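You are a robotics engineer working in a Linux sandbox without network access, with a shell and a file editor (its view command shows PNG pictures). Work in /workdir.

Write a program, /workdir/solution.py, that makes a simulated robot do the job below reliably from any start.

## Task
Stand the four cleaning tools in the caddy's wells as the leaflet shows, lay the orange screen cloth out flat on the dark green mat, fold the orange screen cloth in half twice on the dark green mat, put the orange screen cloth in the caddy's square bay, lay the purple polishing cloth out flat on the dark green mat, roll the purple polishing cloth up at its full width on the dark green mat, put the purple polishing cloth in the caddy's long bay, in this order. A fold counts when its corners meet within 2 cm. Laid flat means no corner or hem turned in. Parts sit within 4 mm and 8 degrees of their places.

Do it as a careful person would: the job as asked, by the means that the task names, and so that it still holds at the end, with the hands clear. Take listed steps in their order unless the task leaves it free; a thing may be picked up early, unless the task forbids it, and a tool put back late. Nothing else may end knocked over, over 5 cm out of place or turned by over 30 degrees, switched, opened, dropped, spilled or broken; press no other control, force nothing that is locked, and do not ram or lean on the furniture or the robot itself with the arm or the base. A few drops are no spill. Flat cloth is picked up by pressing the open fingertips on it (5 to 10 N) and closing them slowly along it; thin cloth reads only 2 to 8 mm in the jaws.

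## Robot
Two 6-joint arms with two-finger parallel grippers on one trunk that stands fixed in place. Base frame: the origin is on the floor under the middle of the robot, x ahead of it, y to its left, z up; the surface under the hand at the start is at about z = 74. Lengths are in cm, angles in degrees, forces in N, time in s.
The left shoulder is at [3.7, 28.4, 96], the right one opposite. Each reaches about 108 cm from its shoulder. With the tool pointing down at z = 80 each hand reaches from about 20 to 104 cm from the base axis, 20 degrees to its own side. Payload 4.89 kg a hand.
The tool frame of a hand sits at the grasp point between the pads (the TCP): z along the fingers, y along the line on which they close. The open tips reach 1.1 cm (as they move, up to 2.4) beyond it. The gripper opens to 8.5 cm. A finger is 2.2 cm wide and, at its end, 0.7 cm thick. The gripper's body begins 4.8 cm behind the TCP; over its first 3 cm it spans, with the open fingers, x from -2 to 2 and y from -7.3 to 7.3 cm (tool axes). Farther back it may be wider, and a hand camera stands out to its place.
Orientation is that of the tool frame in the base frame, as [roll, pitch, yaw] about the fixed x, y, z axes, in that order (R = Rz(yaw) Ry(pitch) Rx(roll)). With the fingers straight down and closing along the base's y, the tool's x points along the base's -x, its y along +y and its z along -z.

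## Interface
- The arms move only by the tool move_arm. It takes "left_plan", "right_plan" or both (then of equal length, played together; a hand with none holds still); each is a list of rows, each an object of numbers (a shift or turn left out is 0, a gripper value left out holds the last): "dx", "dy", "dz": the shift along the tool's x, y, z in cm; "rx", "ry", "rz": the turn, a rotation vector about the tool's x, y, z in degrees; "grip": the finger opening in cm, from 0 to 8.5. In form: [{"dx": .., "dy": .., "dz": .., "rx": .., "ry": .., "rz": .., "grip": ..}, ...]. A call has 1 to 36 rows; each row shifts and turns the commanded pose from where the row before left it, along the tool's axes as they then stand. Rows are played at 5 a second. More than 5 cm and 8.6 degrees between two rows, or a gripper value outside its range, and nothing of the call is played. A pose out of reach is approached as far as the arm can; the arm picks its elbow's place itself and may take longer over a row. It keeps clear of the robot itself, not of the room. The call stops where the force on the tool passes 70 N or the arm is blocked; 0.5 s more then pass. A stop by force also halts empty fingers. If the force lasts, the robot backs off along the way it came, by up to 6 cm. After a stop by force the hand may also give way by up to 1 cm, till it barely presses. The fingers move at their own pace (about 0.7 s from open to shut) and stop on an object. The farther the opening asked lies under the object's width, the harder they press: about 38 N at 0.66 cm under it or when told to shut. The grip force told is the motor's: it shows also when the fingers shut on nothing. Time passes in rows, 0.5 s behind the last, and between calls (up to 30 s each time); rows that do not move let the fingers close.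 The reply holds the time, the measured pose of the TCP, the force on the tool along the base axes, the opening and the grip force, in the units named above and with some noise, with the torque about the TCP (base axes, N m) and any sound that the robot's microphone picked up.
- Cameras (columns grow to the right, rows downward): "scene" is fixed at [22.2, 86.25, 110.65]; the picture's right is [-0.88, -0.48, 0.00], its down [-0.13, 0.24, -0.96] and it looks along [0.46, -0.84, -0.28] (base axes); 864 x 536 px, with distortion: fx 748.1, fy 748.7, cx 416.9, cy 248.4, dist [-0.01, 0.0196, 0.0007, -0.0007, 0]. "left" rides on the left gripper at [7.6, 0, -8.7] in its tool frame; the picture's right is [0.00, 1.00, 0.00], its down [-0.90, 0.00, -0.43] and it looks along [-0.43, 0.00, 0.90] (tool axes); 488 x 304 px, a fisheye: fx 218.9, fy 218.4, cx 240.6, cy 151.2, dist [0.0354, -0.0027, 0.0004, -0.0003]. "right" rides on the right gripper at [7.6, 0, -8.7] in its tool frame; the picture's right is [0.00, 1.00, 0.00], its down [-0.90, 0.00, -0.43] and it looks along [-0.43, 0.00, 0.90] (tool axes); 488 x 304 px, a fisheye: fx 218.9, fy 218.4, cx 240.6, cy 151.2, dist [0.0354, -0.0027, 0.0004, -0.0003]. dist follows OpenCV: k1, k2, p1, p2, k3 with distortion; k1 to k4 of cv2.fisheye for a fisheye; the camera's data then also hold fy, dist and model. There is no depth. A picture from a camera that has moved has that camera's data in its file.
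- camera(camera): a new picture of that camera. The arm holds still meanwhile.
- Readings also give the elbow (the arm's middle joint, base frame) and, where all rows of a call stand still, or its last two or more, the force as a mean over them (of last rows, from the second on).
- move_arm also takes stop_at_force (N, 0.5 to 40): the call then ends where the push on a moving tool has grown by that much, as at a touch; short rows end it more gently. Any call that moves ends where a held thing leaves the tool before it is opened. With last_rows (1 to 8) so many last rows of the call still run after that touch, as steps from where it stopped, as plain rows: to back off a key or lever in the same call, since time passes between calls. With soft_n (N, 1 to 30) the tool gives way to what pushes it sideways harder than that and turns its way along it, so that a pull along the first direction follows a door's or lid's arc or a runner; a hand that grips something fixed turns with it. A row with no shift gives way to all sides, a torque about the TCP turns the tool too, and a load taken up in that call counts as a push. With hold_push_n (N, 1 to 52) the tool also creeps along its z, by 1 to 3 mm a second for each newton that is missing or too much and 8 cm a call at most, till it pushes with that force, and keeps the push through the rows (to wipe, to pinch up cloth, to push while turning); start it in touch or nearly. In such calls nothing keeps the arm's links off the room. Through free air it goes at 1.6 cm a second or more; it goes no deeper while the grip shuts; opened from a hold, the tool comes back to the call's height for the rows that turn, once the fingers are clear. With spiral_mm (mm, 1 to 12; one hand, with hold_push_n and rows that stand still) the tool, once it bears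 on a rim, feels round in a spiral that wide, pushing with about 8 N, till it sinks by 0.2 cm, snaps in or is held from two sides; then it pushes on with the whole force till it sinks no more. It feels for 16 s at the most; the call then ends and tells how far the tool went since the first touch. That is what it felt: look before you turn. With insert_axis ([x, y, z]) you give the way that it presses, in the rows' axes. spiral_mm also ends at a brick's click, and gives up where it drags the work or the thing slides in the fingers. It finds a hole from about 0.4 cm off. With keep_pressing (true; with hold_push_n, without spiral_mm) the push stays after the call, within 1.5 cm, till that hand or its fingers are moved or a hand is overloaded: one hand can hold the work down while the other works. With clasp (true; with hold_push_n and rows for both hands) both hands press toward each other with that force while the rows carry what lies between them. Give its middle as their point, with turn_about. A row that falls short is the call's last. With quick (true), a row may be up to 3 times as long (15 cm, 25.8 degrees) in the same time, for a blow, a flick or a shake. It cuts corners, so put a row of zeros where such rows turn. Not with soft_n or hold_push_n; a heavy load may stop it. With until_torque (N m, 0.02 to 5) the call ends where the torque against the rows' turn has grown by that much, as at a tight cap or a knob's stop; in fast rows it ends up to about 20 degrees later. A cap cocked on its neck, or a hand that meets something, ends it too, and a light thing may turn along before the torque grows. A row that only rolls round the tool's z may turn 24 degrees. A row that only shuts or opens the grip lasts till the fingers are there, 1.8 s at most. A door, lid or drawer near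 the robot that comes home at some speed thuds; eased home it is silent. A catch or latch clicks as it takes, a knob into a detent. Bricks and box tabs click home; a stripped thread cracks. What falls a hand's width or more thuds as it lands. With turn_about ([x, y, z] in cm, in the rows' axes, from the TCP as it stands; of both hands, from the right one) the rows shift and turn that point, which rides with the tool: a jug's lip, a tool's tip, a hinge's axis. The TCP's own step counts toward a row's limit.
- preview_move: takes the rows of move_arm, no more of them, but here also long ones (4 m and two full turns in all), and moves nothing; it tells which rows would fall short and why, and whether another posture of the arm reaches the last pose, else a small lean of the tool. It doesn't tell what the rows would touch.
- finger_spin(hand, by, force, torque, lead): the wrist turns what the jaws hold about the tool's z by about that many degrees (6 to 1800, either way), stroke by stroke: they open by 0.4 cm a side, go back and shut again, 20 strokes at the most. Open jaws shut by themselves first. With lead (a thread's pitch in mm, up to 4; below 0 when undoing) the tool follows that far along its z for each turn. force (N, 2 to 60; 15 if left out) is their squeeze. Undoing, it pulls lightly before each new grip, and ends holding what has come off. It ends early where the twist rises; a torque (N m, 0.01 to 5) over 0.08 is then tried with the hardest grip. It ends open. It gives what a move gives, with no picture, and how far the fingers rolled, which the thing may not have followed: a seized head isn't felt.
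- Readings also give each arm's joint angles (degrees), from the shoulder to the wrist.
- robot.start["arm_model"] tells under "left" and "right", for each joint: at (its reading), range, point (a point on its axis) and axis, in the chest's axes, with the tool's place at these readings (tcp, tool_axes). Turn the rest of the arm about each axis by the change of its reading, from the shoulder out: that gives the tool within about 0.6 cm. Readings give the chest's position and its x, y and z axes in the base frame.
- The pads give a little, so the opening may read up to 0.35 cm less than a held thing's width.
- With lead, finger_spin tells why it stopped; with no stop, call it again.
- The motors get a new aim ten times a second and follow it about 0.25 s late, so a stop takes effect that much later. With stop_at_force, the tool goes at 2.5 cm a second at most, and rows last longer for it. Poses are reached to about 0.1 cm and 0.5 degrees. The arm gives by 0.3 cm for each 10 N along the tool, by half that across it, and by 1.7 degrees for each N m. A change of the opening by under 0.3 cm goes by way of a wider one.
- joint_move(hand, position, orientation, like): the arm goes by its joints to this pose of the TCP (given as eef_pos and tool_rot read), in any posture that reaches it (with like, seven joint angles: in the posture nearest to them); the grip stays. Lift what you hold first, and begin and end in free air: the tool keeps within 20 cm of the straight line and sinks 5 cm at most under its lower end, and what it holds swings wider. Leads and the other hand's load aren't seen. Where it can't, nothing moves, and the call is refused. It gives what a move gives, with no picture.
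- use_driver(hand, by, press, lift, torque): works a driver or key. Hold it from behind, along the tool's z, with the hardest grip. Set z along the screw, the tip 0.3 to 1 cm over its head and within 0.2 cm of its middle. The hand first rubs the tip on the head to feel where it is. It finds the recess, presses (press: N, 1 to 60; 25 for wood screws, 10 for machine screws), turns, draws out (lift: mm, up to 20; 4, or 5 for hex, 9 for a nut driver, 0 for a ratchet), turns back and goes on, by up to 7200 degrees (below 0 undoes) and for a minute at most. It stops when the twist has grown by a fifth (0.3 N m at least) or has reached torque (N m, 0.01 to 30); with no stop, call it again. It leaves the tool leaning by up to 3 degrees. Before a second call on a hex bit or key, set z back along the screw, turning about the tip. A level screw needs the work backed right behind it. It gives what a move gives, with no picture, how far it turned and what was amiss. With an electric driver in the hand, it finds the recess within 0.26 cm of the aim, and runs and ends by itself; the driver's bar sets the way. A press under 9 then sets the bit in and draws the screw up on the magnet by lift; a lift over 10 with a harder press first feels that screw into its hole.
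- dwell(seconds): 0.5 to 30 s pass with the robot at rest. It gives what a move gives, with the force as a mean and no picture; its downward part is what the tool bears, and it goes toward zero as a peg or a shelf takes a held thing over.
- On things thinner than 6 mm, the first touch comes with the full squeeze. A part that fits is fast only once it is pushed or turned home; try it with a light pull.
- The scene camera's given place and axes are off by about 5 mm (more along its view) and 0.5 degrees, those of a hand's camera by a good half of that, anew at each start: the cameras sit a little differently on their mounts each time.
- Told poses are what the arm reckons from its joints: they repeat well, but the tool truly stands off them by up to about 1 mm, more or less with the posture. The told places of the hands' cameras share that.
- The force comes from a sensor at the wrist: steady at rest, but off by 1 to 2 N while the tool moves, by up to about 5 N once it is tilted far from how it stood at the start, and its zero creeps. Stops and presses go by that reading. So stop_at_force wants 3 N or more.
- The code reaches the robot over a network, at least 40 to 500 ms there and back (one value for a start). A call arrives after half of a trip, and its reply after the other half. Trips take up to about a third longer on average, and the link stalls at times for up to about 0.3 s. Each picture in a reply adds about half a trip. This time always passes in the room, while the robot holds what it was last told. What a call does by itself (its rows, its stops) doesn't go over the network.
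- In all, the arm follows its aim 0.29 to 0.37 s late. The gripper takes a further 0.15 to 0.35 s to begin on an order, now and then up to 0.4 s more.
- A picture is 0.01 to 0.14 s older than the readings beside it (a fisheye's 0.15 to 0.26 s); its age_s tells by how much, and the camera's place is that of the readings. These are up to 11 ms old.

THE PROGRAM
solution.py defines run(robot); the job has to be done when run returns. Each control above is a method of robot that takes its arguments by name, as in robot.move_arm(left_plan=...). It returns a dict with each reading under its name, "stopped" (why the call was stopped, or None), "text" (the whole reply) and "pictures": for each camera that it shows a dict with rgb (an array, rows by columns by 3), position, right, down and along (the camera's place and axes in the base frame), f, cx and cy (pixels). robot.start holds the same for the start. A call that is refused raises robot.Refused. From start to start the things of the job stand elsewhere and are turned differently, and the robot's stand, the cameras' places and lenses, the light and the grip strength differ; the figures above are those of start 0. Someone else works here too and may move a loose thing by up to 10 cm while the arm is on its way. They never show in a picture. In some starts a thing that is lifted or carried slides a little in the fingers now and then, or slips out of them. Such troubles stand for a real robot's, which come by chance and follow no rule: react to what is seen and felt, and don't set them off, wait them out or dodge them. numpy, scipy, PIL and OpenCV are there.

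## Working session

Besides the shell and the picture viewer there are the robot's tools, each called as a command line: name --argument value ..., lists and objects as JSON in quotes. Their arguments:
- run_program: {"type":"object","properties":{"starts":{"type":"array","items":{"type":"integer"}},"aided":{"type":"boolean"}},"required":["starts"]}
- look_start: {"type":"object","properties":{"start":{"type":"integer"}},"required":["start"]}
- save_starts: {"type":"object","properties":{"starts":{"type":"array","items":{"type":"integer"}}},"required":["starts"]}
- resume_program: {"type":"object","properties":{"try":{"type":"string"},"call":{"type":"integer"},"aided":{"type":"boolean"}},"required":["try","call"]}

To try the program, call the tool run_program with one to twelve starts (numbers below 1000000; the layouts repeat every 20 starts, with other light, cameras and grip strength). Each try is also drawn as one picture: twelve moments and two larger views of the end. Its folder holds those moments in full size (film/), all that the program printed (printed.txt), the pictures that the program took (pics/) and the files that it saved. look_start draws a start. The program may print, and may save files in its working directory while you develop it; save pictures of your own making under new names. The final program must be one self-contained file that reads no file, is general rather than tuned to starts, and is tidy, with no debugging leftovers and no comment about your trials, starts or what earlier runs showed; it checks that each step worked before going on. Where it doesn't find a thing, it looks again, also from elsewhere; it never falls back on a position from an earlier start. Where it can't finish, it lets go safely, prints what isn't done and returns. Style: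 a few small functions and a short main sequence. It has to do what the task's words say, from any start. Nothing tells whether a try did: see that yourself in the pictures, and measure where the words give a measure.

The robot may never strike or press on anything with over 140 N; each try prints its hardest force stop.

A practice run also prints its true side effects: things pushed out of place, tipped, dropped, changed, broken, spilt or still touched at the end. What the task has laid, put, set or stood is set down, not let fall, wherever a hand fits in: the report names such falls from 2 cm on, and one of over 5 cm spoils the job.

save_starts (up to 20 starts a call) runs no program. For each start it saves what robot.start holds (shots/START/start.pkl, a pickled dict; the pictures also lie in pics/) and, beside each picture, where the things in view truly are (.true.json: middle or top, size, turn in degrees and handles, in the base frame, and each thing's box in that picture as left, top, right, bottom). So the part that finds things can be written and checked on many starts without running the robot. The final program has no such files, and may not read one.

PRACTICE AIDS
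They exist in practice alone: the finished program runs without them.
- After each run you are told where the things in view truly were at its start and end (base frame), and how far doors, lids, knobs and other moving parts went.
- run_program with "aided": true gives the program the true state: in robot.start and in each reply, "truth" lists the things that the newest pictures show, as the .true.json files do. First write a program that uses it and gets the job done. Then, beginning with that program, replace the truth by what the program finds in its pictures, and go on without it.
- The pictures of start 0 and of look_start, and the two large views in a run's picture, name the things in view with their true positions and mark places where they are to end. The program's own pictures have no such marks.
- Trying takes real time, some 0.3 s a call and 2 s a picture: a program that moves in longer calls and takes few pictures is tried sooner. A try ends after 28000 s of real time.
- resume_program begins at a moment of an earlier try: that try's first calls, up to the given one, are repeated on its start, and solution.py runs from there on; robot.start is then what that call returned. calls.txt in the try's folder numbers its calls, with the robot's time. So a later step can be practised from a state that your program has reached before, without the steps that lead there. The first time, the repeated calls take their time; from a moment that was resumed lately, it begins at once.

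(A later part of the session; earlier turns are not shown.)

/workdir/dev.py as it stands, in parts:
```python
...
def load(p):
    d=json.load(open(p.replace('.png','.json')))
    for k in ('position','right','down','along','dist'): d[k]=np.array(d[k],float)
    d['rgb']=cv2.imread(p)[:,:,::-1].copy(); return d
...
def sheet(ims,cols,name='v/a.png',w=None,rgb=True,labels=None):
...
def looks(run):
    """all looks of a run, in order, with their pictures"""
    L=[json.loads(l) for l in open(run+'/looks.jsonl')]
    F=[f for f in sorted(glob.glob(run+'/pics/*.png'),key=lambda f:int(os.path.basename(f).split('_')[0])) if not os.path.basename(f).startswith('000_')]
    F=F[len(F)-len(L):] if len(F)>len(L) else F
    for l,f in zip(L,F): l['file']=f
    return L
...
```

```bash
cd /workdir && python3 lc.py 057 folded,drawn,bay,FELT,landed | cut -c1-150
```

```text
40 fw-1 diag 2.2 z(0.0,0.0,0.7,0.0) 44 L (-0.5,0.5,0.3) R (-0.3,1.1,0.5)
   45 fold (-0.5,0.5,0.1) (-0.6,-0.9,0.2) (-0.3,-0.7,0.6) 1.4/1.4 [0.67]
   46 draw (-0.2,0.9,0.0) (-0.4,0.3,0.1) (-0.1,0.6,0.7) 0.9/0.9 [0.67]
   48 FELT (-0.3,0.9,0.0) (-0.5,0.5,0.1) (-0.2,0.7,0.4) 0.9/0.9 0.0, 0.03, -0.07, -0.42
       51 land (-3.5,3.7,0.1) | (6.4,-7.1,0.6) (6.6,-7.0,0.8) (6.6,-7.0,1.5) 9.6/9.7 [0.39] 
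       52 bay (-3.5,3.7,0.1) | (8.7,-8.6,0.0) (9.8,-9.5,0.4) (10.1,-9.0,1.3) 13.7/13.7 [0.39] 4.5
       54 FELT (-3.5,3.7,0.1) | (8.9,-8.7,0.0) (10.6,-9.9,0.0) (10.5,-9.1,0.3) 14.5/14.5 0.8, 0.0, 1.79 
40 fw-1 diag 1.5 z(0.0,0.2,1.1,0.0) 77 L (0.8,1.9,0.6) R (-1.3,1.7,0.5)
   78 fold (0.6,1.6,0.4) (2.2,-0.9,-0.1) (2.0,0.1,1.2) 3.0/3.0 [0.31]
   79 draw (0.7,1.7,0.2) (1.7,-0.8,-0.1) (1.8,0.8,0.9) 2.7/2.7 [0.31]
   81 FELT (0.8,1.7,-0.1) (1.7,-1.5,0.3) (1.9,0.6,0.1) 3.3/3.3 -0.18, 0.01, -0.28, -0.43
   82 draw (0.4,1.8,0.2) (1.0,-1.2,0.3) (0.1,0.4,0.4) 3.1/3.1 [0.31]
   83 draw (0.7,1.5,0.4) (0.8,-1.3,0.3) (0.2,0.6,0.5) 2.8/2.8 [0.31]
   85 FELT (0.8,1.7,0.2) (0.7,-1.3,0.4) (0.2,0.7,0.2) 3.0/3.0 -0.14, 0.03, -0.32, -0.45
   86 draw (-0.6,2.8,0.9) (-0.0,0.0,0.9) (-0.8,1.8,0.8) 2.9/3.0 [0.31]
45 fw+1 diag 2.9 z(0.8,0.0,0.0,0.3) 45 L (-1.0,1.4,0.0) R (0.5,0.9,0.2)
   46 fold (-1.0,1.5,0.0) (-0.6,1.6,2.9) (-0.4,0.7,2.2) 1.8/3.4 [0.31]
   47 draw (-0.2,2.0,1.7) (0.4,1.8,3.4) (0.0,0.8,3.4) 2.0/3.9 [0.31]
   49 FELT (-1.0,2.1,0.0) (-1.0,2.5,1.1) (-1.3,1.4,1.2) 2.7/2.9 -0.17, -0.07, -0.26, -0.59
   50 draw (-1.1,2.0,0.0) (-2.4,2.3,0.7) (-2.7,1.0,0.5) 3.3/3.4 [0.31]
   52 FELT (-1.3,2.1,0.0) (-2.5,2.4,0.5) (-3.9,0.7,0.4) 4.0/4.0 -0.17, -0.06, -0.28, -0.47
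   53 draw (-0.1,2.6,0.1) (-1.5,3.5,0.8) (-3.1,1.9,1.1) 3.8/3.9 [0.31]
   54 draw (-0.9,3.3,-0.4) (-2.0,3.9,-0.1) (-2.7,2.4,-0.4) 4.4/4.4 [0.31]
45 fw+1 diag 0.3 z(0.6,0.0,1.0,0.2) 72 L (-0.2,0.1,0.0) R (-0.3,0.7,1.1)
   73 fold (-0.2,-0.1,0.0) (1.0,-3.8,2.7) (0.7,-5.7,3.5) 5.7/6.7 [0.44]
   74 draw (-1.2,0.3,0.0) (-0.4,-2.0,3.9) (-1.5,-4.2,1.9) 4.5/4.9 [0.44]
   75 draw (-0.3,1.3,0.0) (-1.7,-0.7,3.3) (-1.9,-4.2,3.5) 5.7/6.7 [0.44]
   76 draw (-1.3,1.4,0.4) (-1.8,-0.3,3.0) (-2.1,-3.8,2.1) 5.3/5.5 [0.44]
   78 FELT (-1.8,1.9,0.0) (-2.8,2.3,0.0) (-2.3,-3.8,1.9) 6.1/6.4 -0.29, -0.27, -0.35, -0.55
   79 draw (-1.6,1.7,0.0) (-3.4,2.3,0.0) (-3.6,-3.9,2.1) 6.2/6.5 [0.44]
49 fw-1 diag 0.8 z(0.0,0.0,1.4,0.4) 46 L (1.7,1.7,0.1) R (-0.6,1.5,1.6)
   47 fold (1.4,1.4,-0.6) (1.4,0.4,0.0) (1.8,-0.3,1.8) 2.0/3.0 [0.33]
   48 draw (1.3,1.7,-0.5) (1.2,1.6,-0.4) (1.6,1.6,1.6) 2.3/2.8 [0.33]
   50 FELT (1.6,2.0,-0.5) (0.8,2.0,-0.5) (1.5,1.7,0.4) 2.6/2.6 -0.08, 0.02, -0.13, -0.43
       53 land (-9.5,12.7,1.1) | (-3.2,3.3,-1.2) (1.7,-1.7,1.0) (12.5,-15.8,0.4) 24.7/24.8 [0.23] 
       54 bay (-9.5,12.7,1.1) | (-3.2,3.3,-1.2) (1.7,-1.7,1.0) (14.7,-17.7,0.8) 27.6/27.7 [0.23] 4.5
49 fw+1 diag 0.8 z(0.0,0.0,1.3,0.0) 76 L (0.3,0.4,0.1) R (0.1,1.0,1.2)
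   77 fold (0.4,0.4,0.1) (1.4,-0.4,0.4) (0.9,-0.3,1.6) 1.5/1.9 [0.96]
   78 draw (0.6,1.4,0.0) (0.3,0.9,0.0) (0.9,1.3,0.8) 1.6/1.8 [0.96]
   80 FELT (0.6,1.5,0.0) (0.2,1.4,0.0) (0.9,1.4,0.4) 1.7/1.7 -0.04, -0.01, -0.13, -0.49
       83 land (3.8,-2.4,1.4) | (-0.9,-1.0,-0.6) (-0.7,-0.7,-0.7) (-1.5,-1.5,1.6) 2.1/2.6 [0.4] 
       84 bay (6.6,-5.0,1.0) | (-1.7,-1.4,-0.5) (-1.9,0.3,-0.2) (-1.2,-1.5,1.0) 2.2/2.3 [0.4] 4.5
       86 FELT (6.7,-5.1,0.3) | (-1.6,-1.5,-0.2) (-1.9,-0.0,0.2) (-0.9,-1.7,0.2) 2.2/2.2 -0.06, 0.02, -0.23 
51 fw+1 diag 1.0 z(0.0,0.0,0.0,0.4) 49 L (1.4,1.6,-0.3) R (-0.7,1.8,-0.1)
   50 fold (1.3,1.4,-0.4) (1.5,0.4,0.1) (0.8,0.0,0.3) 1.9/2.0 [0.85]
   51 draw (1.3,1.5,-0.3) (1.4,1.2,0.2) (0.4,1.2,-0.1) 2.0/2.0 [0.85]
   53 FELT (1.3,1.5,0.0) (1.5,1.4,0.2) (-0.3,1.3,0.0) 2.1/2.1 -0.31, -0.15, -0.37, -0.55
   54 draw (0.5,1.7,-0.2) (0.1,1.4,0.3) (-1.1,1.3,-0.2) 1.8/1.8 [0.85]
   56 FELT (0.0,1.8,0.0) (0.0,1.5,0.1) (-2.1,1.0,0.0) 2.3/2.3 -0.26, -0.16, -0.38, -0.56
   57 draw (0.3,1.6,-0.7) (0.1,1.4,-0.4) (-2.0,1.4,-0.7) 2.4/2.5 [0.85]
   58 draw (0.1,1.9,-0.6) (-0.2,1.5,-0.3) (-1.3,1.3,-0.6) 1.9/2.0 [0.85]
51 fw+1 diag 1.0 z(0.0,0.0,0.0,0.0) 70 L (0.0,1.0,0.1) R (-1.1,1.1,-0.6)
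   71 fold (0.1,0.8,0.0) (0.7,0.7,1.3) (2.0,0.7,1.3) 2.1/2.5 [0.45]
   72 draw (0.1,0.8,0.0) (0.6,1.2,1.1) (1.7,0.8,0.8) 1.9/2.0 [0.45]
   74 FELT (0.3,0.9,0.0) (0.6,0.9,0.5) (1.6,0.7,0.5) 1.7/1.8 -0.05, 0.01, -0.1, -0.45
       77 land (0.2,10.3,-0.3) | (3.5,-14.2,1.0) (2.9,-14.7,2.4) (2.9,-14.7,2.5) 15.0/15.2 [0.35] 
       78 bay (0.2,10.3,-0.3) | (5.7,-15.4,0.5) (5.6,-16.9,1.8) (5.7,-16.9,2.4) 17.8/18.0 [0.35] 3.6
51 fw-1 diag 1.7 z(0.0,0.6,0.2,0.8) 98 L (1.4,0.3,0.1) R (1.1,-0.1,0.6)
   99 fold (1.4,0.4,0.0) (0.6,1.0,0.9) (-0.5,-2.0,1.8) 3.2/3.6 [0.35]
   100 draw (1.5,0.3,0.2) (0.5,1.6,-0.2) (-0.7,-0.9,1.4) 2.8/3.2 [0.35]
   102 FELT (1.4,0.2,0.1) (0.5,1.4,-0.3) (-0.4,-0.9,0.7) 2.5/2.7 -0.26, -0.14, -0.3, -0.45
   103 draw (1.4,0.3,0.3) (0.2,1.3,0.5) (-0.3,-1.4,1.0) 2.7/2.8 [0.35]
   105 FELT (1.4,0.4,0.2) (0.3,1.4,0.1) (-0.1,-1.3,1.0) 2.7/2.9 -0.2, -0.09, -0.29, -0.45
   106 draw (1.7,0.3,0.1) (0.3,1.5,-0.1) (-0.2,-1.0,1.0) 2.5/2.8 [0.35]
   108 FELT (1.6,0.2,0.2) (0.2,1.5,-0.1) (-0.2,-0.9,1.0) 2.4/2.7 -0.22, -0.02, -0.29, -0.45
   109 draw (1.4,0.3,0.4) (-0.3,1.4,0.3) (-0.2,-1.1,1.1) 2.5/2.6 [0.35]
   111 FELT (1.6,0.5,0.3) (-0.0,1.5,0.0) (-0.0,-0.9,1.1) 2.4/2.6 -0.24, -0.07, -0.31, -0.46
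52 fw+1 diag 1.4 z(0.3,0.0,0.3,0.5) 48 L (-0.2,0.8,0.1) R (-0.6,1.1,0.7)
   49 fold (-0.2,0.8,0.3) (0.4,-0.8,0.4) (0.9,-0.6,2.2) 1.8/2.6 [0.4]
   50 draw (-0.1,0.9,0.1) (0.2,0.6,0.3) (0.7,1.1,1.4) 1.3/1.9 [0.4]
   52 FELT (-0.2,1.0,0.2) (0.0,0.6,0.4) (0.6,1.2,0.7) 1.3/1.5 -0.02, 0.03, -0.11, -0.43
       55 land (3.6,-2.8,1.2) | (-0.5,-0.4,0.4) (-0.3,-0.4,0.2) (-1.2,-0.9,1.9) 1.5/2.4 [0.4] 
       56 bay (5.2,-4.3,2.0) | (-0.3,-1.0,0.1) (-0.4,-0.9,0.2) (-1.5,-1.4,1.2) 2.1/2.4 [0.4] 4.5
52 fw+1 diag 0.3 z(0.0,0.3,1.3,0.5) 71 L (-0.2,-0.2,0.2) R (0.4,0.7,1.7)
   72 fold (-0.2,-0.2,0.0) (-0.5,-1.0,0.0) (-0.6,-1.7,1.7) 1.8/2.5 [0.56]
   73 draw (0.2,0.1,0.0) (-0.3,-0.2,0.8) (-0.3,-1.2,2.4) 1.4/2.8 [0.56]
   75 FELT (0.1,0.1,0.2) (-0.7,-0.4,0.3) (-0.3,-1.0,1.2) 1.2/1.6 -0.13, -0.09, -0.2, -0.59
   76 draw (-0.2,-0.5,1.0) (-1.3,-0.8,-0.2) (-1.7,-1.4,1.8) 2.2/2.8 [0.56]
   78 FELT (-0.6,-0.1,0.4) (-2.1,-0.8,-0.2) (-1.9,-1.3,0.9) 2.3/2.5 -0.11, -0.01, -0.19, -0.44
   79 draw (0.1,0.3,0.8) (-1.6,0.3,0.0) (-1.7,0.0,1.9) 1.8/2.5 [0.56]
   80 draw (0.4,-0.2,1.2) (-1.1,-0.3,-0.3) (-1.9,-0.8,1.0) 2.4/2.4 [0.56]
   82 FELT (-0.4,0.3,0.4) (-2.2,-0.3,-0.2) (-2.2,-0.7,0.2) 2.3/2.3 -0.11, 0.02, -0.24, -0.46
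53 fw-1 diag 1.2 z(1.5,0.1,0.0,0.2) 50 L (-1.9,3.7,0.0) R (-0.7,1.4,0.1)
53 fw+0 diag 0.0 z(0.1,0.1,1.6,1.6) 87 L (0.0,0.0,0.0) R (0.0,0.0,0.0)
53 fw-1 diag -0.9 z(0.0,0.1,0.1,1.6) 95 L (-0.3,-0.8,-0.1) R (1.5,-1.7,0.7)
   96 fold (-0.4,-1.1,0.0) (1.3,1.4,0.5) (0.8,-2.7,1.9) 4.1/4.4 [0.44]
   97 draw (-0.7,-0.3,-0.5) (1.2,1.7,-0.8) (-0.0,-2.7,1.3) 4.6/5.0 [0.44]
   99 FELT (-0.7,-0.9,-0.1) (1.4,1.5,-0.5) (1.1,-3.6,0.8) 5.1/5.3 -0.34, -0.2, -0.4, -0.54
   100 draw (-1.2,-0.9,0.0) (0.2,1.6,1.0) (-0.3,-3.7,2.1) 5.3/5.4 [0.44]
   101 draw (-1.5,-0.2,0.3) (0.4,1.7,-0.6) (-0.5,-2.9,0.9) 4.7/4.9 [0.44]
   102 draw (0.6,-1.0,0.1) (0.1,1.5,0.8) (-0.3,-3.6,2.0) 5.1/5.3 [0.44]
54 fw+1 diag 0.3 z(0.0,0.8,1.1,0.0) 51 L (0.0,-1.1,1.2) R (1.7,-0.7,0.8)
   52 fold (-0.2,-0.9,0.9) (4.2,-0.2,1.0) (0.6,-1.8,0.5) 4.5/4.5 [0.53]
   53 draw (-0.3,-0.3,0.7) (3.9,0.8,-0.2) (1.0,0.0,0.1) 4.3/4.4 [0.53]
   55 FELT (-0.4,-0.4,0.2) (4.1,1.1,-0.1) (0.2,0.2,0.1) 4.7/4.8 -0.16, -0.14, -0.28, -0.51
   56 draw (0.0,0.1,0.3) (2.6,1.6,1.2) (-0.5,0.1,0.4) 3.4/3.5 [0.53]
   58 FELT (-0.1,-0.1,0.1) (3.1,1.8,0.2) (-0.8,0.1,0.0) 4.3/4.3 -0.27, -0.16, -0.34, -0.46
   59 draw (-0.4,-0.1,0.7) (2.7,0.6,0.0) (-0.8,0.2,0.6) 3.5/3.6 [0.53]
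   61 FELT (-0.4,-0.1,0.2) (3.0,1.1,0.2) (-1.2,-0.1,0.0) 4.4/4.4 -0.21, -0.17, -0.31, -0.5
   62 draw (-1.3,-0.1,0.3) (0.6,1.4,0.3) (-1.7,-0.2,0.0) 2.8/2.8 [0.53]
   64 FELT (-0.8,0.2,0.2) (1.9,1.9,0.1) (-1.7,0.1,0.0) 4.0/4.0 -0.28, -0.14, -0.39, -0.52
54 fw+1 diag 1.1 z(0.7,0.6,0.0,0.3) 83 L (-0.2,0.7,0.5) R (-0.4,0.5,0.1)
   84 fold (-0.1,0.4,1.3) (0.8,-1.7,3.5) (0.1,-6.0,2.6) 6.4/6.5 [1.21]
   85 draw (0.0,1.7,1.6) (0.7,0.2,3.5) (-0.5,-4.1,1.1) 5.8/5.8 [1.21]
   87 FELT (0.0,1.4,0.0) (0.2,0.8,0.6) (-0.6,-4.9,1.1) 6.3/6.4 -0.25, -0.14, -0.27, -0.49
   88 draw (-0.3,1.1,0.6) (-0.6,0.4,0.9) (-0.9,-5.3,1.7) 6.4/6.5 [1.21]
   90 FELT (0.2,1.2,0.0) (-0.4,0.6,0.3) (-0.3,-5.3,1.0) 6.5/6.6 -0.1, -0.06, -0.16, -0.43
   91 draw (0.1,0.9,0.0) (-0.4,0.9,1.5) (-0.9,-4.8,1.0) 5.8/5.9 [1.21]
   93 FELT (0.2,1.4,0.0) (-0.4,1.0,0.5) (-0.9,-4.9,1.0) 6.4/6.5 -0.12, -0.07, -0.16, -0.44
   94 draw (-0.1,1.2,0.4) (-0.9,0.8,1.1) (-1.0,-5.0,2.0) 6.3/6.5 [1.21]
   96 FELT (0.3,1.2,0.0) (-0.4,0.7,0.3) (-0.6,-5.0,1.2) 6.3/6.4 -0.11, -0.11, -0.2, -0.46
54 fw+1 diag 0.1 z(0.0,1.1,0.0,0.7) 110 L (-2.1,-2.1,0.9) R (1.4,-1.5,0.2)
   111 fold (-2.2,-2.6,1.0) (0.1,-1.2,1.6) (-1.5,-3.7,1.4) 4.0/4.2 [0.41]
   112 draw (-2.2,-1.6,1.0) (0.2,-0.1,1.4) (-1.6,-1.9,1.5) 2.8/2.9 [0.41]
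   114 FELT (-2.3,-1.6,0.7) (0.0,0.1,0.7) (-1.3,-1.8,0.9) 2.9/2.9 -0.28, -0.15, -0.47, -0.47
   115 draw (-2.4,-2.0,0.6) (-1.0,-0.3,0.8) (-2.4,-2.5,0.9) 3.5/3.6 [0.41]
   117 FELT (-2.4,-2.1,0.5) (-1.1,-0.2,0.2) (-2.6,-2.6,0.5) 3.7/3.7 -1.13, -1.04, -1.22, -1.35
   118 draw (-2.5,-1.4,1.0) (-1.0,0.4,1.2) (-2.9,-1.7,0.9) 3.4/3.5 [0.41]
   119 draw (-1.8,-2.5,1.1) (-1.1,0.0,0.7) (-2.4,-2.5,1.9) 3.5/4.0 [0.41]
   121 FELT (-1.8,-2.8,0.8) (-1.2,0.0,0.0) (-2.7,-2.3,1.8) 3.5/4.0 -0.2, -0.08, -0.27, -0.46
55 fw-1 diag 1.6 z(0.1,0.3,0.0,0.2) 45 L (-0.5,0.4,0.6) R (0.3,0.8,-0.1)
   46 fold (-0.2,0.5,0.4) (-0.7,0.9,1.6) (-0.4,0.5,3.0) 1.1/3.1 [0.36]
   47 draw (-0.0,0.6,0.4) (-1.1,0.4,1.4) (-0.2,-0.3,4.5) 1.2/4.5 [0.36]
   49 FELT (-0.0,0.6,0.0) (-1.2,1.1,0.7) (-1.1,1.2,0.9) 1.6/1.9 -0.17, -0.09, -0.28, -0.06
   50 draw (-0.3,0.7,0.2) (-1.8,0.9,0.3) (-1.8,1.0,1.0) 2.1/2.3 [0.36]
   52 FELT (-0.5,0.6,0.0) (-2.0,1.0,0.3) (-2.1,0.9,0.4) 2.3/2.3 -0.19, -0.11, -0.25, -0.06
   53 draw (-0.2,0.3,0.4) (-1.6,0.3,2.7) (-1.9,0.3,3.1) 1.9/3.6 [0.36]
   54 draw (0.6,0.2,1.4) (-0.3,-0.6,3.4) (-0.3,-0.6,4.1) 1.2/4.2 [0.36]
55 fw-1 diag 2.6 z(0.0,0.1,1.7,0.1) 68 L (-0.1,1.0,-0.1) R (0.2,2.0,2.5)
   69 fold (-0.0,0.8,0.1) (2.4,0.3,0.0) (1.0,0.8,2.1) 2.5/2.6 [0.43]
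   70 draw (-0.2,0.7,-0.1) (1.0,0.3,-0.3) (0.7,1.3,2.0) 1.5/2.5 [0.43]
   72 FELT (-0.0,0.9,-0.1) (0.5,1.4,-0.2) (0.8,1.5,0.6) 1.7/1.8 -0.06, -0.01, -0.19, -0.47
       75 land (-0.4,9.7,1.0) | (4.4,-13.3,-0.1) (4.1,-13.7,-0.3) (3.5,-13.9,2.2) 14.3/14.5 [0.43] 
       76 bay (-0.4,9.7,1.0) | (5.7,-15.2,0.6) (5.8,-15.1,-0.2) (5.8,-16.1,2.7) 17.1/17.4 [0.43] 3.6
56 fw+1 diag 1.4 z(1.1,0.6,0.0,0.0) 43 L (-0.6,-0.2,1.8) R (-0.2,0.2,0.1)
   44 fold (-0.7,-0.4,1.3) (-0.8,-0.6,1.7) (-1.0,-1.6,1.3) 1.9/2.3 [0.76]
   45 draw (-0.8,-0.1,0.9) (-0.6,-0.2,1.1) (-0.7,-0.3,1.4) 0.8/1.6 [0.76]
   47 FELT (-0.9,-0.1,0.6) (-0.7,-0.1,0.8) (-0.8,-0.3,1.0) 0.9/1.3 -0.02, 0.07, -0.05, -0.43
       50 land (2.7,-3.7,0.6) | (0.6,0.5,1.1) (0.6,0.6,2.9) (0.5,0.6,4.0) 0.8/4.1 [0.39] 
       51 bay (5.5,-6.1,0.5) | (0.5,-0.1,1.4) (0.0,-0.3,2.3) (-0.0,-0.1,2.5) 0.5/2.5 [0.39] 4.5
56 fw+1 diag 1.1 z(0.7,0.0,0.0,0.5) 73 L (1.4,1.7,-0.2) R (-0.4,1.0,0.5)
   74 fold (1.2,1.5,0.0) (0.5,0.3,1.9) (0.5,-0.7,2.2) 2.3/3.2 [0.32]
   75 draw (1.3,1.3,0.0) (1.0,1.2,2.0) (0.8,0.9,2.3) 1.8/2.6 [0.32]
   77 FELT (1.5,1.2,0.0) (0.9,1.1,1.2) (0.7,0.7,1.3) 1.9/1.9 0.03, 0.07, -0.04, -0.41
       80 land (4.0,-2.4,0.6) | (-1.3,-1.3,0.3) (-1.0,-0.9,2.9) (-1.1,-0.7,2.9) 1.8/3.2 [0.39] 
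       81 bay (6.5,-5.2,0.1) | (-0.2,-2.2,0.4) (-0.7,-1.3,2.2) (-0.7,-0.9,2.6) 2.2/2.9 [0.39] 4.5
       83 FELT (6.4,-5.0,0.1) | (-0.3,-2.6,0.0) (-0.3,-1.8,1.3) (-0.4,-1.6,1.4) 2.6/2.6 -0.15, -0.03, 1.52 
56 fw-1 diag 2.2 z(0.0,0.8,1.3,0.2) 102 L (-1.7,0.6,0.4) R (0.4,1.4,1.4)
   103 fold (-1.7,0.6,0.5) (-0.2,-1.1,-0.2) (-1.3,-0.2,1.3) 2.3/2.4 [0.37]
   104 draw (-1.3,0.8,0.8) (-0.9,-0.9,-0.2) (-1.4,-0.5,1.9) 1.7/2.4 [0.37]
   106 FELT (-1.4,1.6,0.1) (-0.8,-0.7,-0.1) (-1.6,0.3,0.7) 2.4/2.4 -0.08, 0.03, -0.27, -0.45
       109 land (1.1,5.9,0.1) | (2.3,-8.9,1.7) (2.6,-8.6,1.2) (1.6,-9.2,3.0) 9.4/9.8 [0.39] 
       110 bay (1.1,5.9,0.1) | (5.4,-12.9,0.1) (4.3,-10.8,0.6) (4.9,-11.9,1.9) 14.0/14.0 [0.39] 4.5
59 fw+1 diag -0.1 z(1.5,0.0,0.1,1.3) 46 L (-0.6,0.2,0.0) R (-0.2,-0.3,0.5)
   47 fold (-0.7,0.1,0.3) (-1.6,0.2,1.3) (-1.0,-2.7,2.5) 3.0/3.8 [0.33]
   48 draw (-0.7,0.8,0.0) (-1.6,1.6,0.4) (-1.2,-1.3,3.8) 2.9/4.5 [0.33]
   50 FELT (-0.7,1.0,0.0) (-1.4,2.3,0.0) (-1.5,1.0,1.4) 2.7/2.7 -1.07, -1.0, -1.13, -1.38
   51 draw (-1.1,0.7,0.3) (-2.4,1.6,0.7) (-2.8,0.1,1.4) 2.9/3.1 [0.33]
   53 FELT (-1.5,1.6,0.0) (-2.5,2.2,0.0) (-2.8,0.9,0.4) 3.3/3.3 -0.19, -0.05, -0.29, -0.46
   54 draw (-1.1,2.1,0.0) (-2.3,3.1,0.0) (-2.7,1.4,1.9) 3.9/3.9 [0.33]
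   55 draw (-1.4,1.5,0.0) (-2.9,2.4,0.0) (-3.1,1.1,0.8) 3.8/3.8 [0.33]
   57 FELT (-1.5,1.7,0.0) (-2.9,2.6,0.0) (-3.0,1.4,0.5) 3.9/3.9 -0.16, -0.06, -0.26, -0.48
59 fw-1 diag 3.2 z(1.4,0.4,1.9,0.0) 70 L (-0.0,0.7,0.8) R (0.6,1.7,1.9)
   71 fold (-0.0,0.5,0.6) (2.7,-0.5,0.5) (1.8,-0.9,3.3) 2.9/3.9 [0.39]
   72 draw (0.4,1.0,0.9) (1.4,0.8,0.7) (2.1,1.0,3.7) 2.3/4.4 [0.39]
   74 FELT (-0.2,0.5,0.1) (1.2,1.2,0.0) (1.6,1.5,1.3) 2.2/2.5 -0.04, 0.05, -0.19, -0.46
       77 land (-5.8,12.1,0.1) | (-0.4,-3.0,0.0) (8.9,-16.4,0.5) (8.6,-16.7,3.1) 18.8/19.0 [0.36] 
       78 bay (-5.8,12.1,0.1) | (-0.4,-3.0,0.0) (10.7,-17.7,0.0) (11.1,-18.7,2.7) 21.7/21.9 [0.36] 3.6
59 fw+1 diag 1.5 z(1.6,0.1,1.0,1.7) 97 L (-0.4,-0.1,0.9) R (1.1,1.2,1.1)
   98 fold (-0.3,-0.2,0.5) (-0.2,-0.4,0.6) (-1.2,-1.7,2.5) 2.1/3.3 [0.33]
   99 draw (-0.2,-0.1,0.0) (-0.4,-0.2,0.6) (-1.1,-0.9,3.3) 1.4/3.6 [0.33]
   101 FELT (-0.2,-0.1,0.1) (-0.7,-0.3,0.0) (-1.6,-0.8,1.3) 1.8/2.2 -0.03, 0.04, -0.11, -0.44
       104 land (-1.1,10.4,-0.3) | (4.2,-14.6,0.8) (4.6,-14.3,0.8) (5.8,-13.0,3.4) 15.2/15.2 [0.33] 
       105 bay (-1.1,10.4,-0.3) | (6.0,-15.9,1.3) (6.3,-15.6,0.7) (8.5,-15.4,2.7) 17.6/17.8 [0.33] 3.6
```

```bash
cd /workdir && cat lg.sh; tail -22 runs/057_start58/log.txt | cut -c1-220; echo; tail -25 runs/057_start42/log.txt | cut -c1-220; cat zv.py; cat cy.py
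```

```text
grep -v "TXT" runs/$1_start$2/log.txt | sed 's/\/[0-9]* p/ p/; s/, /,/g; s/; the commanded pose is now the measured one//' | awk -v a=$3 -v b=$4 '{ if (match($0,/^\[[0-9]+s/)) t=substr($0,2,RLENGTH-2)+0; if (t>=a && t<=b) print }' | cut -c1-170
[227s/257 p38] ACT hang 33.01 true [-0.32, 21.88, 22.38, 31.78]
[237s/280 p39] tail 34.51 T [20.3 19.6 18.3 19.2] top 2.7 open 0.42
[247s/302 p39] pinched [0.26] [0.13]
[253s/320 p39] taut 31.93 35.07 [(-1.7, 0.23), (2.1, 0.26)]
[272s/354 p41] orange [18.4] 0.43 0 T [20.9 23.1 24.6 22.9] top 2.2 open 0.42
[272s/354 p41] ACT lay
   STOP 289.4 stopped in row 12 (left hand): the held thing left the tool; the commanded pose is now the measured one
[297s/403 p41] pinched [0.2, 0.33] [0.29, 0.36]
[303s/418 p41] taut 18.17 20.11 [(-0.6, 0.2), (-0.2, 0.33)]
[326s/467 p43] orange [16.6] 0.5 0 T [20.  22.9 25.9 24.7] top 2.4 open 0.49
[326s/467 p43] ACT lay
[342s/504 p43] pinched [0.23, 0.23] [0.26, 0.44]
[347s/520 p43] taut 19.19 19.78 [(-2.0, 0.23), (1.7, 0.2)]
[370s/573 p45] orange [16.6] 0.49 0 T [19.6 22.2 25.8 23.4] top 2.1 open 0.48
[370s/573 p45] ACT lay
[390s/616 p45] pinched [0.2, 0.26] [0.38, 0.33]
[397s/635 p45] taut 17.99 21.2 [(-1.3, 0.2), (1.0, 0.26)]
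[421s/680 p47] orange [5.3] 0.88 0 T [21.2 24.6 25.2 22.1] top 1.9 open 0.85
[421s/680 p47] ACT drag
[444s/705 p48] orange [4.5] 0.96 0 T [22.2 26.2 26.  23. ] top 2.1 open 0.92
[444s/705 p48] ACT stroke
[487s/801 p55] Failed: the orange screen cloth was not found

[457s/667 p54] orange [3.4] 0.98 0 T [23.9 25.7 25.7 23.2] top 1.4 open 0.95
[457s/667 p54] ACT stroke
[476s/693 p56] orange [4.2] 0.98 0 T [24.5 25.5 25.8 23.2] top 1.6 open 0.94
[476s/693 p56] ACT flip
[489s/715 p56] pinched [0.24, 0.24] [0.12, 0.15]
[493s/727 p56] taut 22.53 23.21 [(-1.6, 0.24), (1.6, 0.24)]
   TXT 504.4 left hand out of reach, approached as far as the arm can: row 7 (row 7: joint 3 at its end (1 is at the shoulder); short by 1.1 cm and 0.0 degrees)
   TXT 504.4 right hand out of reach, approached as far as the arm can: row 7 (row 7: joint 3 at its end (1 is at the shoulder); short by 1.1 cm and 0.0 degrees)
[518s/769 p58] orange [4.2] 0.84 0 T [25.  19.5 24.9 17.2] top 2.5 open 0.8
[518s/769 p58] ACT lay
[535s/801 p58] pinched [0.24, 0.48] [0.24, 0.31]
[541s/816 p58] taut 17.78 18.32 [(-0.9, 0.24), (1.2, 0.24)]
[563s/860 p60] orange [4.3] 0.83 0 T [25.2 19.1 22.9 16.9] top 1.9 open 0.81
[563s/860 p60] ACT lay
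[576s/881 p60] pinched [0.93, 0.93] [0.19, 0.24]
[583s/897 p60] taut 21.86 24.52 [(-1.4, 0.36), (1.4, 0.93)]
[609s/949 p62] orange [6.7] 0.79 0 T [25.  16.8 23.7 18.4] top 2.6 open 0.77
[609s/949 p62] ACT lay
[621s/966 p62] pinched [0.24, 0.21] [0.15, 0.15]
[625s/977 p62] taut 19.34 19.76 [(-1.1, 0.24), (1.2, 0.21)]
[647s/1018 p64] orange [3.3] 0.96 0 T [24.5 24.1 24.8 22. ] top 1.9 open 0.93
[647s/1018 p64] ACT drag
[669s/1040 p65] orange [2.3] 0.99 0 T [24.6 24.3 25.  23.4] top 1.8 open 0.96
[669s/1040 p65] ACT stroke
[703s/1103 p71] Failed: the orange screen cloth was not found
import sys
from dev import *
# zv.py [run] : crops round the orange cloth of all looks in the last run
S=lib(); run=sorted(glob.glob('runs/[0-9]*'))[-1] if len(sys.argv)<2 or sys.argv[1]=='-' else glob.glob('runs/'+sys.argv[1]+'*')[0]
hands=sys.argv[2].split(',') if len(sys.argv)>2 else ('scene','left'); ims=[];lab=[]; K=None
sel=eval(sys.argv[3]) if len(sys.argv)>3 else range(2,99)
for l in looks(run):
    t=tru(l).get(os.environ.get('C',S.ORANGE.name))
    if t: K=np.array(t['own_corners']); c=np.array(t['centre'])
    if K is None or l['hand'] not in hands or l['n'] not in sel: continue
    p=load(l['file']); c3=np.array([c[0],c[1],max(c[2],75.5)]); m=proj(p,c3); h=float(os.environ.get('H',10))*p['f']/np.linalg.norm(c3-p['position'])
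    M=np.array([[h/150,0,m[0]-h],[0,h/150,m[1]-h*0.7]]); ims.append(cv2.warpAffine(p['rgb'],M,(300,210),flags=cv2.WARP_INVERSE_MAP|cv2.INTER_CUBIC)); lab.append(l['n'])
sheet(ims,4,labels=lab)
import sys,re
from dev import *
S=lib(); ims=[];lab=[]
# cy.py RUN start:n,n.. ...
for a in sys.argv[2:]:
    s,ns=a.split(':'); L=looks(f'runs/{sys.argv[1]}_start{s}')
    for n in ns.split(','):
        l=L[int(n)]; C=S.PURPLE if 'purple' in l['cloth'] else S.ORANGE; t=tru(l).get(C.name); h=float(os.environ.get('H',15))
        ims.append(cloth_top(S,l,C,h,h/float(os.environ.get('W',100)),marks='M' in os.environ,centre=np.array(t['centre'][:2]) if t else None)); lab.append(s+':'+n)
sheet(ims,int(os.environ.get('N',6)),labels=lab)
```

View /workdir/runs/057_start58/film.png

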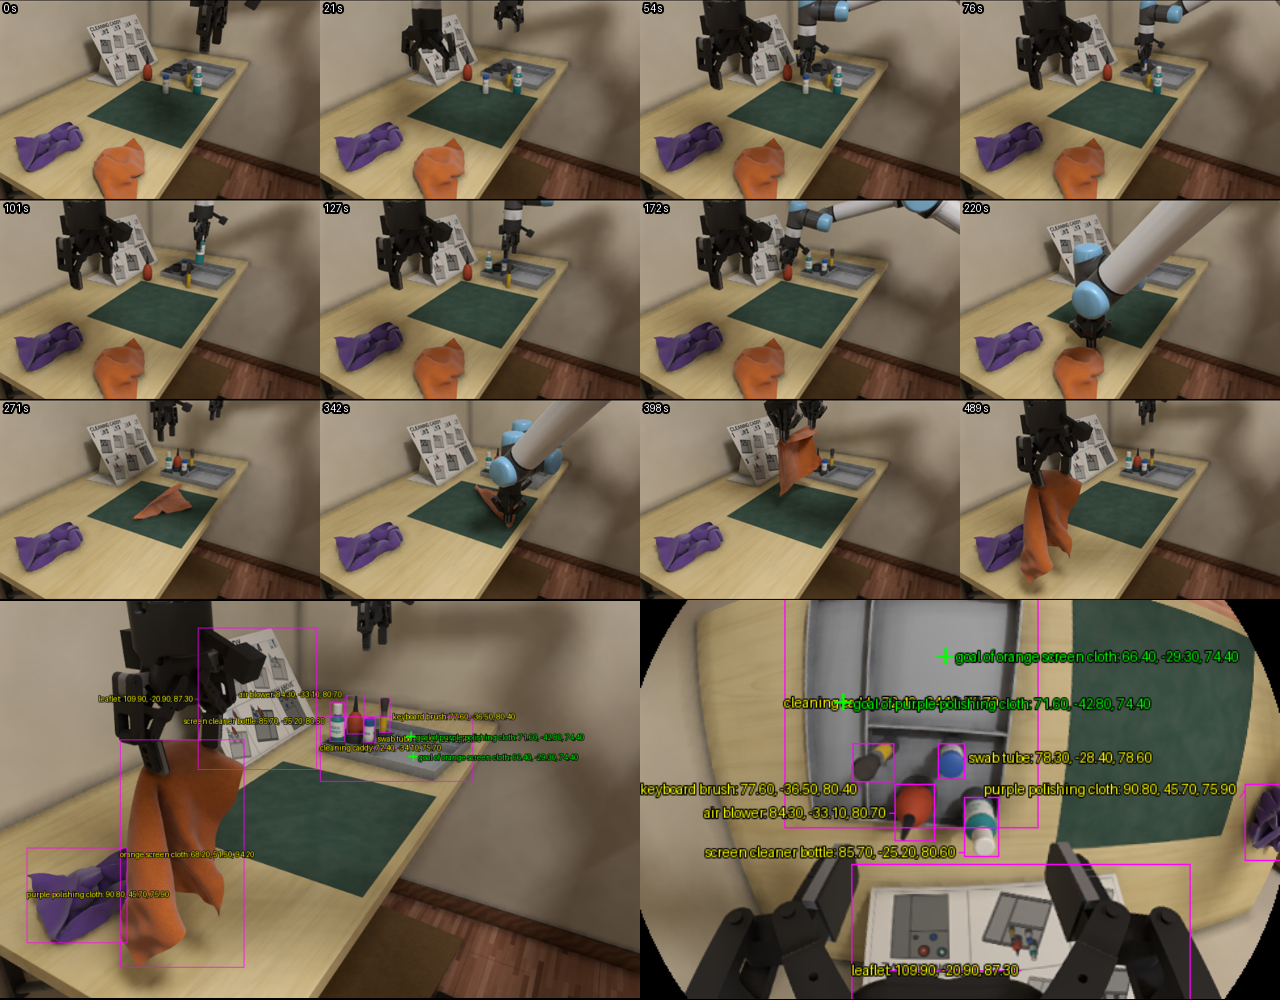

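```bash
cd /workdir && python3 - <<'E'
from dev import *
ims=[];lab=[]
for s,ns in ((58,(47,48,49)),(42,(64,65,66))):
    L=looks(f'runs/057_start{s}')
    for n in ns:
        ims.append(load(L[n]['file'])['rgb']); lab.append(f"{s}:{n} {L[n]['hand']} {L[n]['width']}")
sheet(ims,3,labels=lab)
E
cat src/10_core.py | sed -n 60,166p
```

```text
    xy = np.asarray(xy, float)[..., :2]
    return np.concatenate([xy, np.broadcast_to(z, xy.shape[:-1])[..., None]], -1)


# ---------------------------------------------------------------- arms

DOWN = Rotation.from_euler("y", 180, degrees=True)
Pose = namedtuple("Pose", "pos rot grip", defaults=(None, None, None))


def leaning(towards, angle):
    """The turn that tips what is upright towards a level direction."""
    return Rotation.from_rotvec(np.cross(UP, at(unit(towards), 0)) * angle, degrees=True)


def facing(yaw=0.0, lean=0.0):
    """Fingers down and camera looking along yaw, the wrist leaning that way by lean."""
    return leaning(heading(yaw), lean) * Rotation.from_euler("z", yaw, degrees=True) * DOWN


def lean_and_yaw(rot):
    q = (rot * DOWN.inv()).as_quat()
    yaw = wrap(2 * np.degrees(np.arctan2(q[2], q[3])))
    return np.append((rot * facing(yaw).inv()).as_rotvec(degrees=True), yaw)


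class Rig:
    """The robot, moved by poses in the base frame."""

    def __init__(self, robot):
        self.robot, self.state, self.settled, self.caddy = robot, robot.start, False, None
        self.loose = np.zeros(2)            # the way in which the loose end of the cloth at hand lies
        self.mount = {hand: np.zeros(6) for hand in HANDS}
        self.asked = {hand: self.width(hand) if self.state[hand + "_grip_force"] < 5 else 0.0 for hand in HANDS}

    def pos(self, hand):
        return np.array(self.state[hand + "_eef_pos"], float)

    def rot(self, hand):
        return Rotation.from_euler("xyz", self.state[hand + "_tool_rot"], degrees=True)

    def width(self, hand):
        return self.state[hand + "_grip_width"]

    def force(self, hand):
        return np.array(self.state.get(hand + "_mean force", self.state[hand + "_contact_force"]), float)

    def settle(self):
        if not self.settled:
            self.state, self.settled = self.robot.dwell(seconds=0.5), True

    def look(self, hand):
        self.settle()
        picture = self.robot.camera(camera=hand)["pictures"][hand]
        return View(picture, self.mount[hand], Pose(self.pos(hand), self.rot(hand), self.width(hand)))

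    def rows(self, paths, speed):
        """Rows that take the hands through their poses in step; a wrist never turns round the back."""
        now = {h: (self.pos(h), lean_and_yaw(self.rot(h)), self.asked[h]) for h in paths}
        rows = {h: [] for h in paths}
        for poses in zip(*paths.values()):
            goal = {h: (now[h][0] if p.pos is None else np.asarray(p.pos, float),
                        now[h][1] if p.rot is None else lean_and_yaw(p.rot),
                        now[h][2] if p.grip is None else p.grip) for h, p in zip(paths, poses)}
            count = int(max(max(dist(now[h][0], goal[h][0]) * 5 / speed,
                                (dist(now[h][1][:3], goal[h][1][:3]) + abs(now[h][1][3] - goal[h][1][3])) / 8.5)
                            for h in paths)) + 1
            for h in paths:
                places, angles, grips = (np.linspace(a, b, count + 1) for a, b in zip(now[h], goal[h]))
                rots = [Rotation.from_rotvec(a[:3], degrees=True) * facing(a[3]) for a in angles]
                for i in range(count):
                    back = rots[i].inv()
                    step = [*back.apply(places[i + 1] - places[i]), *(back * rots[i + 1]).as_rotvec(degrees=True),
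                            np.clip(grips[i + 1], 0, OPEN)]
                    rows[h].append(dict(zip(("dx", "dy", "dz", "rx", "ry", "rz", "grip"), map(float, step))))
            now = goal
        return rows

    def play(self, rows, **options):
        """Plays rows for the named hands. Tells why it stopped, if it did."""
        for first in range(0, len(next(iter(rows.values()))), 36):
            part = {h: r[first:first + 36] for h, r in rows.items()}
            self.state = self.robot.move_arm(**{h + "_plan": r for h, r in part.items()}, **options)
            self.settled = False
            self.asked.update({h: row["grip"] for h in part for row in part[h] if "grip" in row})
            if self.state["stopped"]:
                break
        return self.state["stopped"]

    def move(self, paths, speed=24.0, **options):
        """Takes each named hand through its pose or list of poses. Tells why it didn't get there, if it didn't."""
        paths = {h: [p] if isinstance(p, Pose) else p for h, p in paths.items()}
        stopped = self.play(self.rows(paths, speed), **options)
        short = not options and any(p[-1].pos is not None and dist(p[-1].pos, self.pos(h)) > 2 for h, p in paths.items())
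        if short: log('   SHORT', self.state['clock'], [(p[-1].pos, self.pos(h)) for h, p in paths.items()])  #DEV
        return stopped or ("fell short" if short else None)

    def grip(self, hands, opening, rows, **options):
        """Brings the fingers of one hand, or of several, to an opening over so many rows."""
        hands = [hands] if hands in HANDS else hands
        return self.play({h: [{"grip": float(g)} for g in np.linspace(min(self.width(h), OPEN), opening, rows + 1)[1:]]
                          for h in hands}, **options)

    def still(self, hand, rows, **options):
        return self.play({hand: [{}] * rows}, **options)
```

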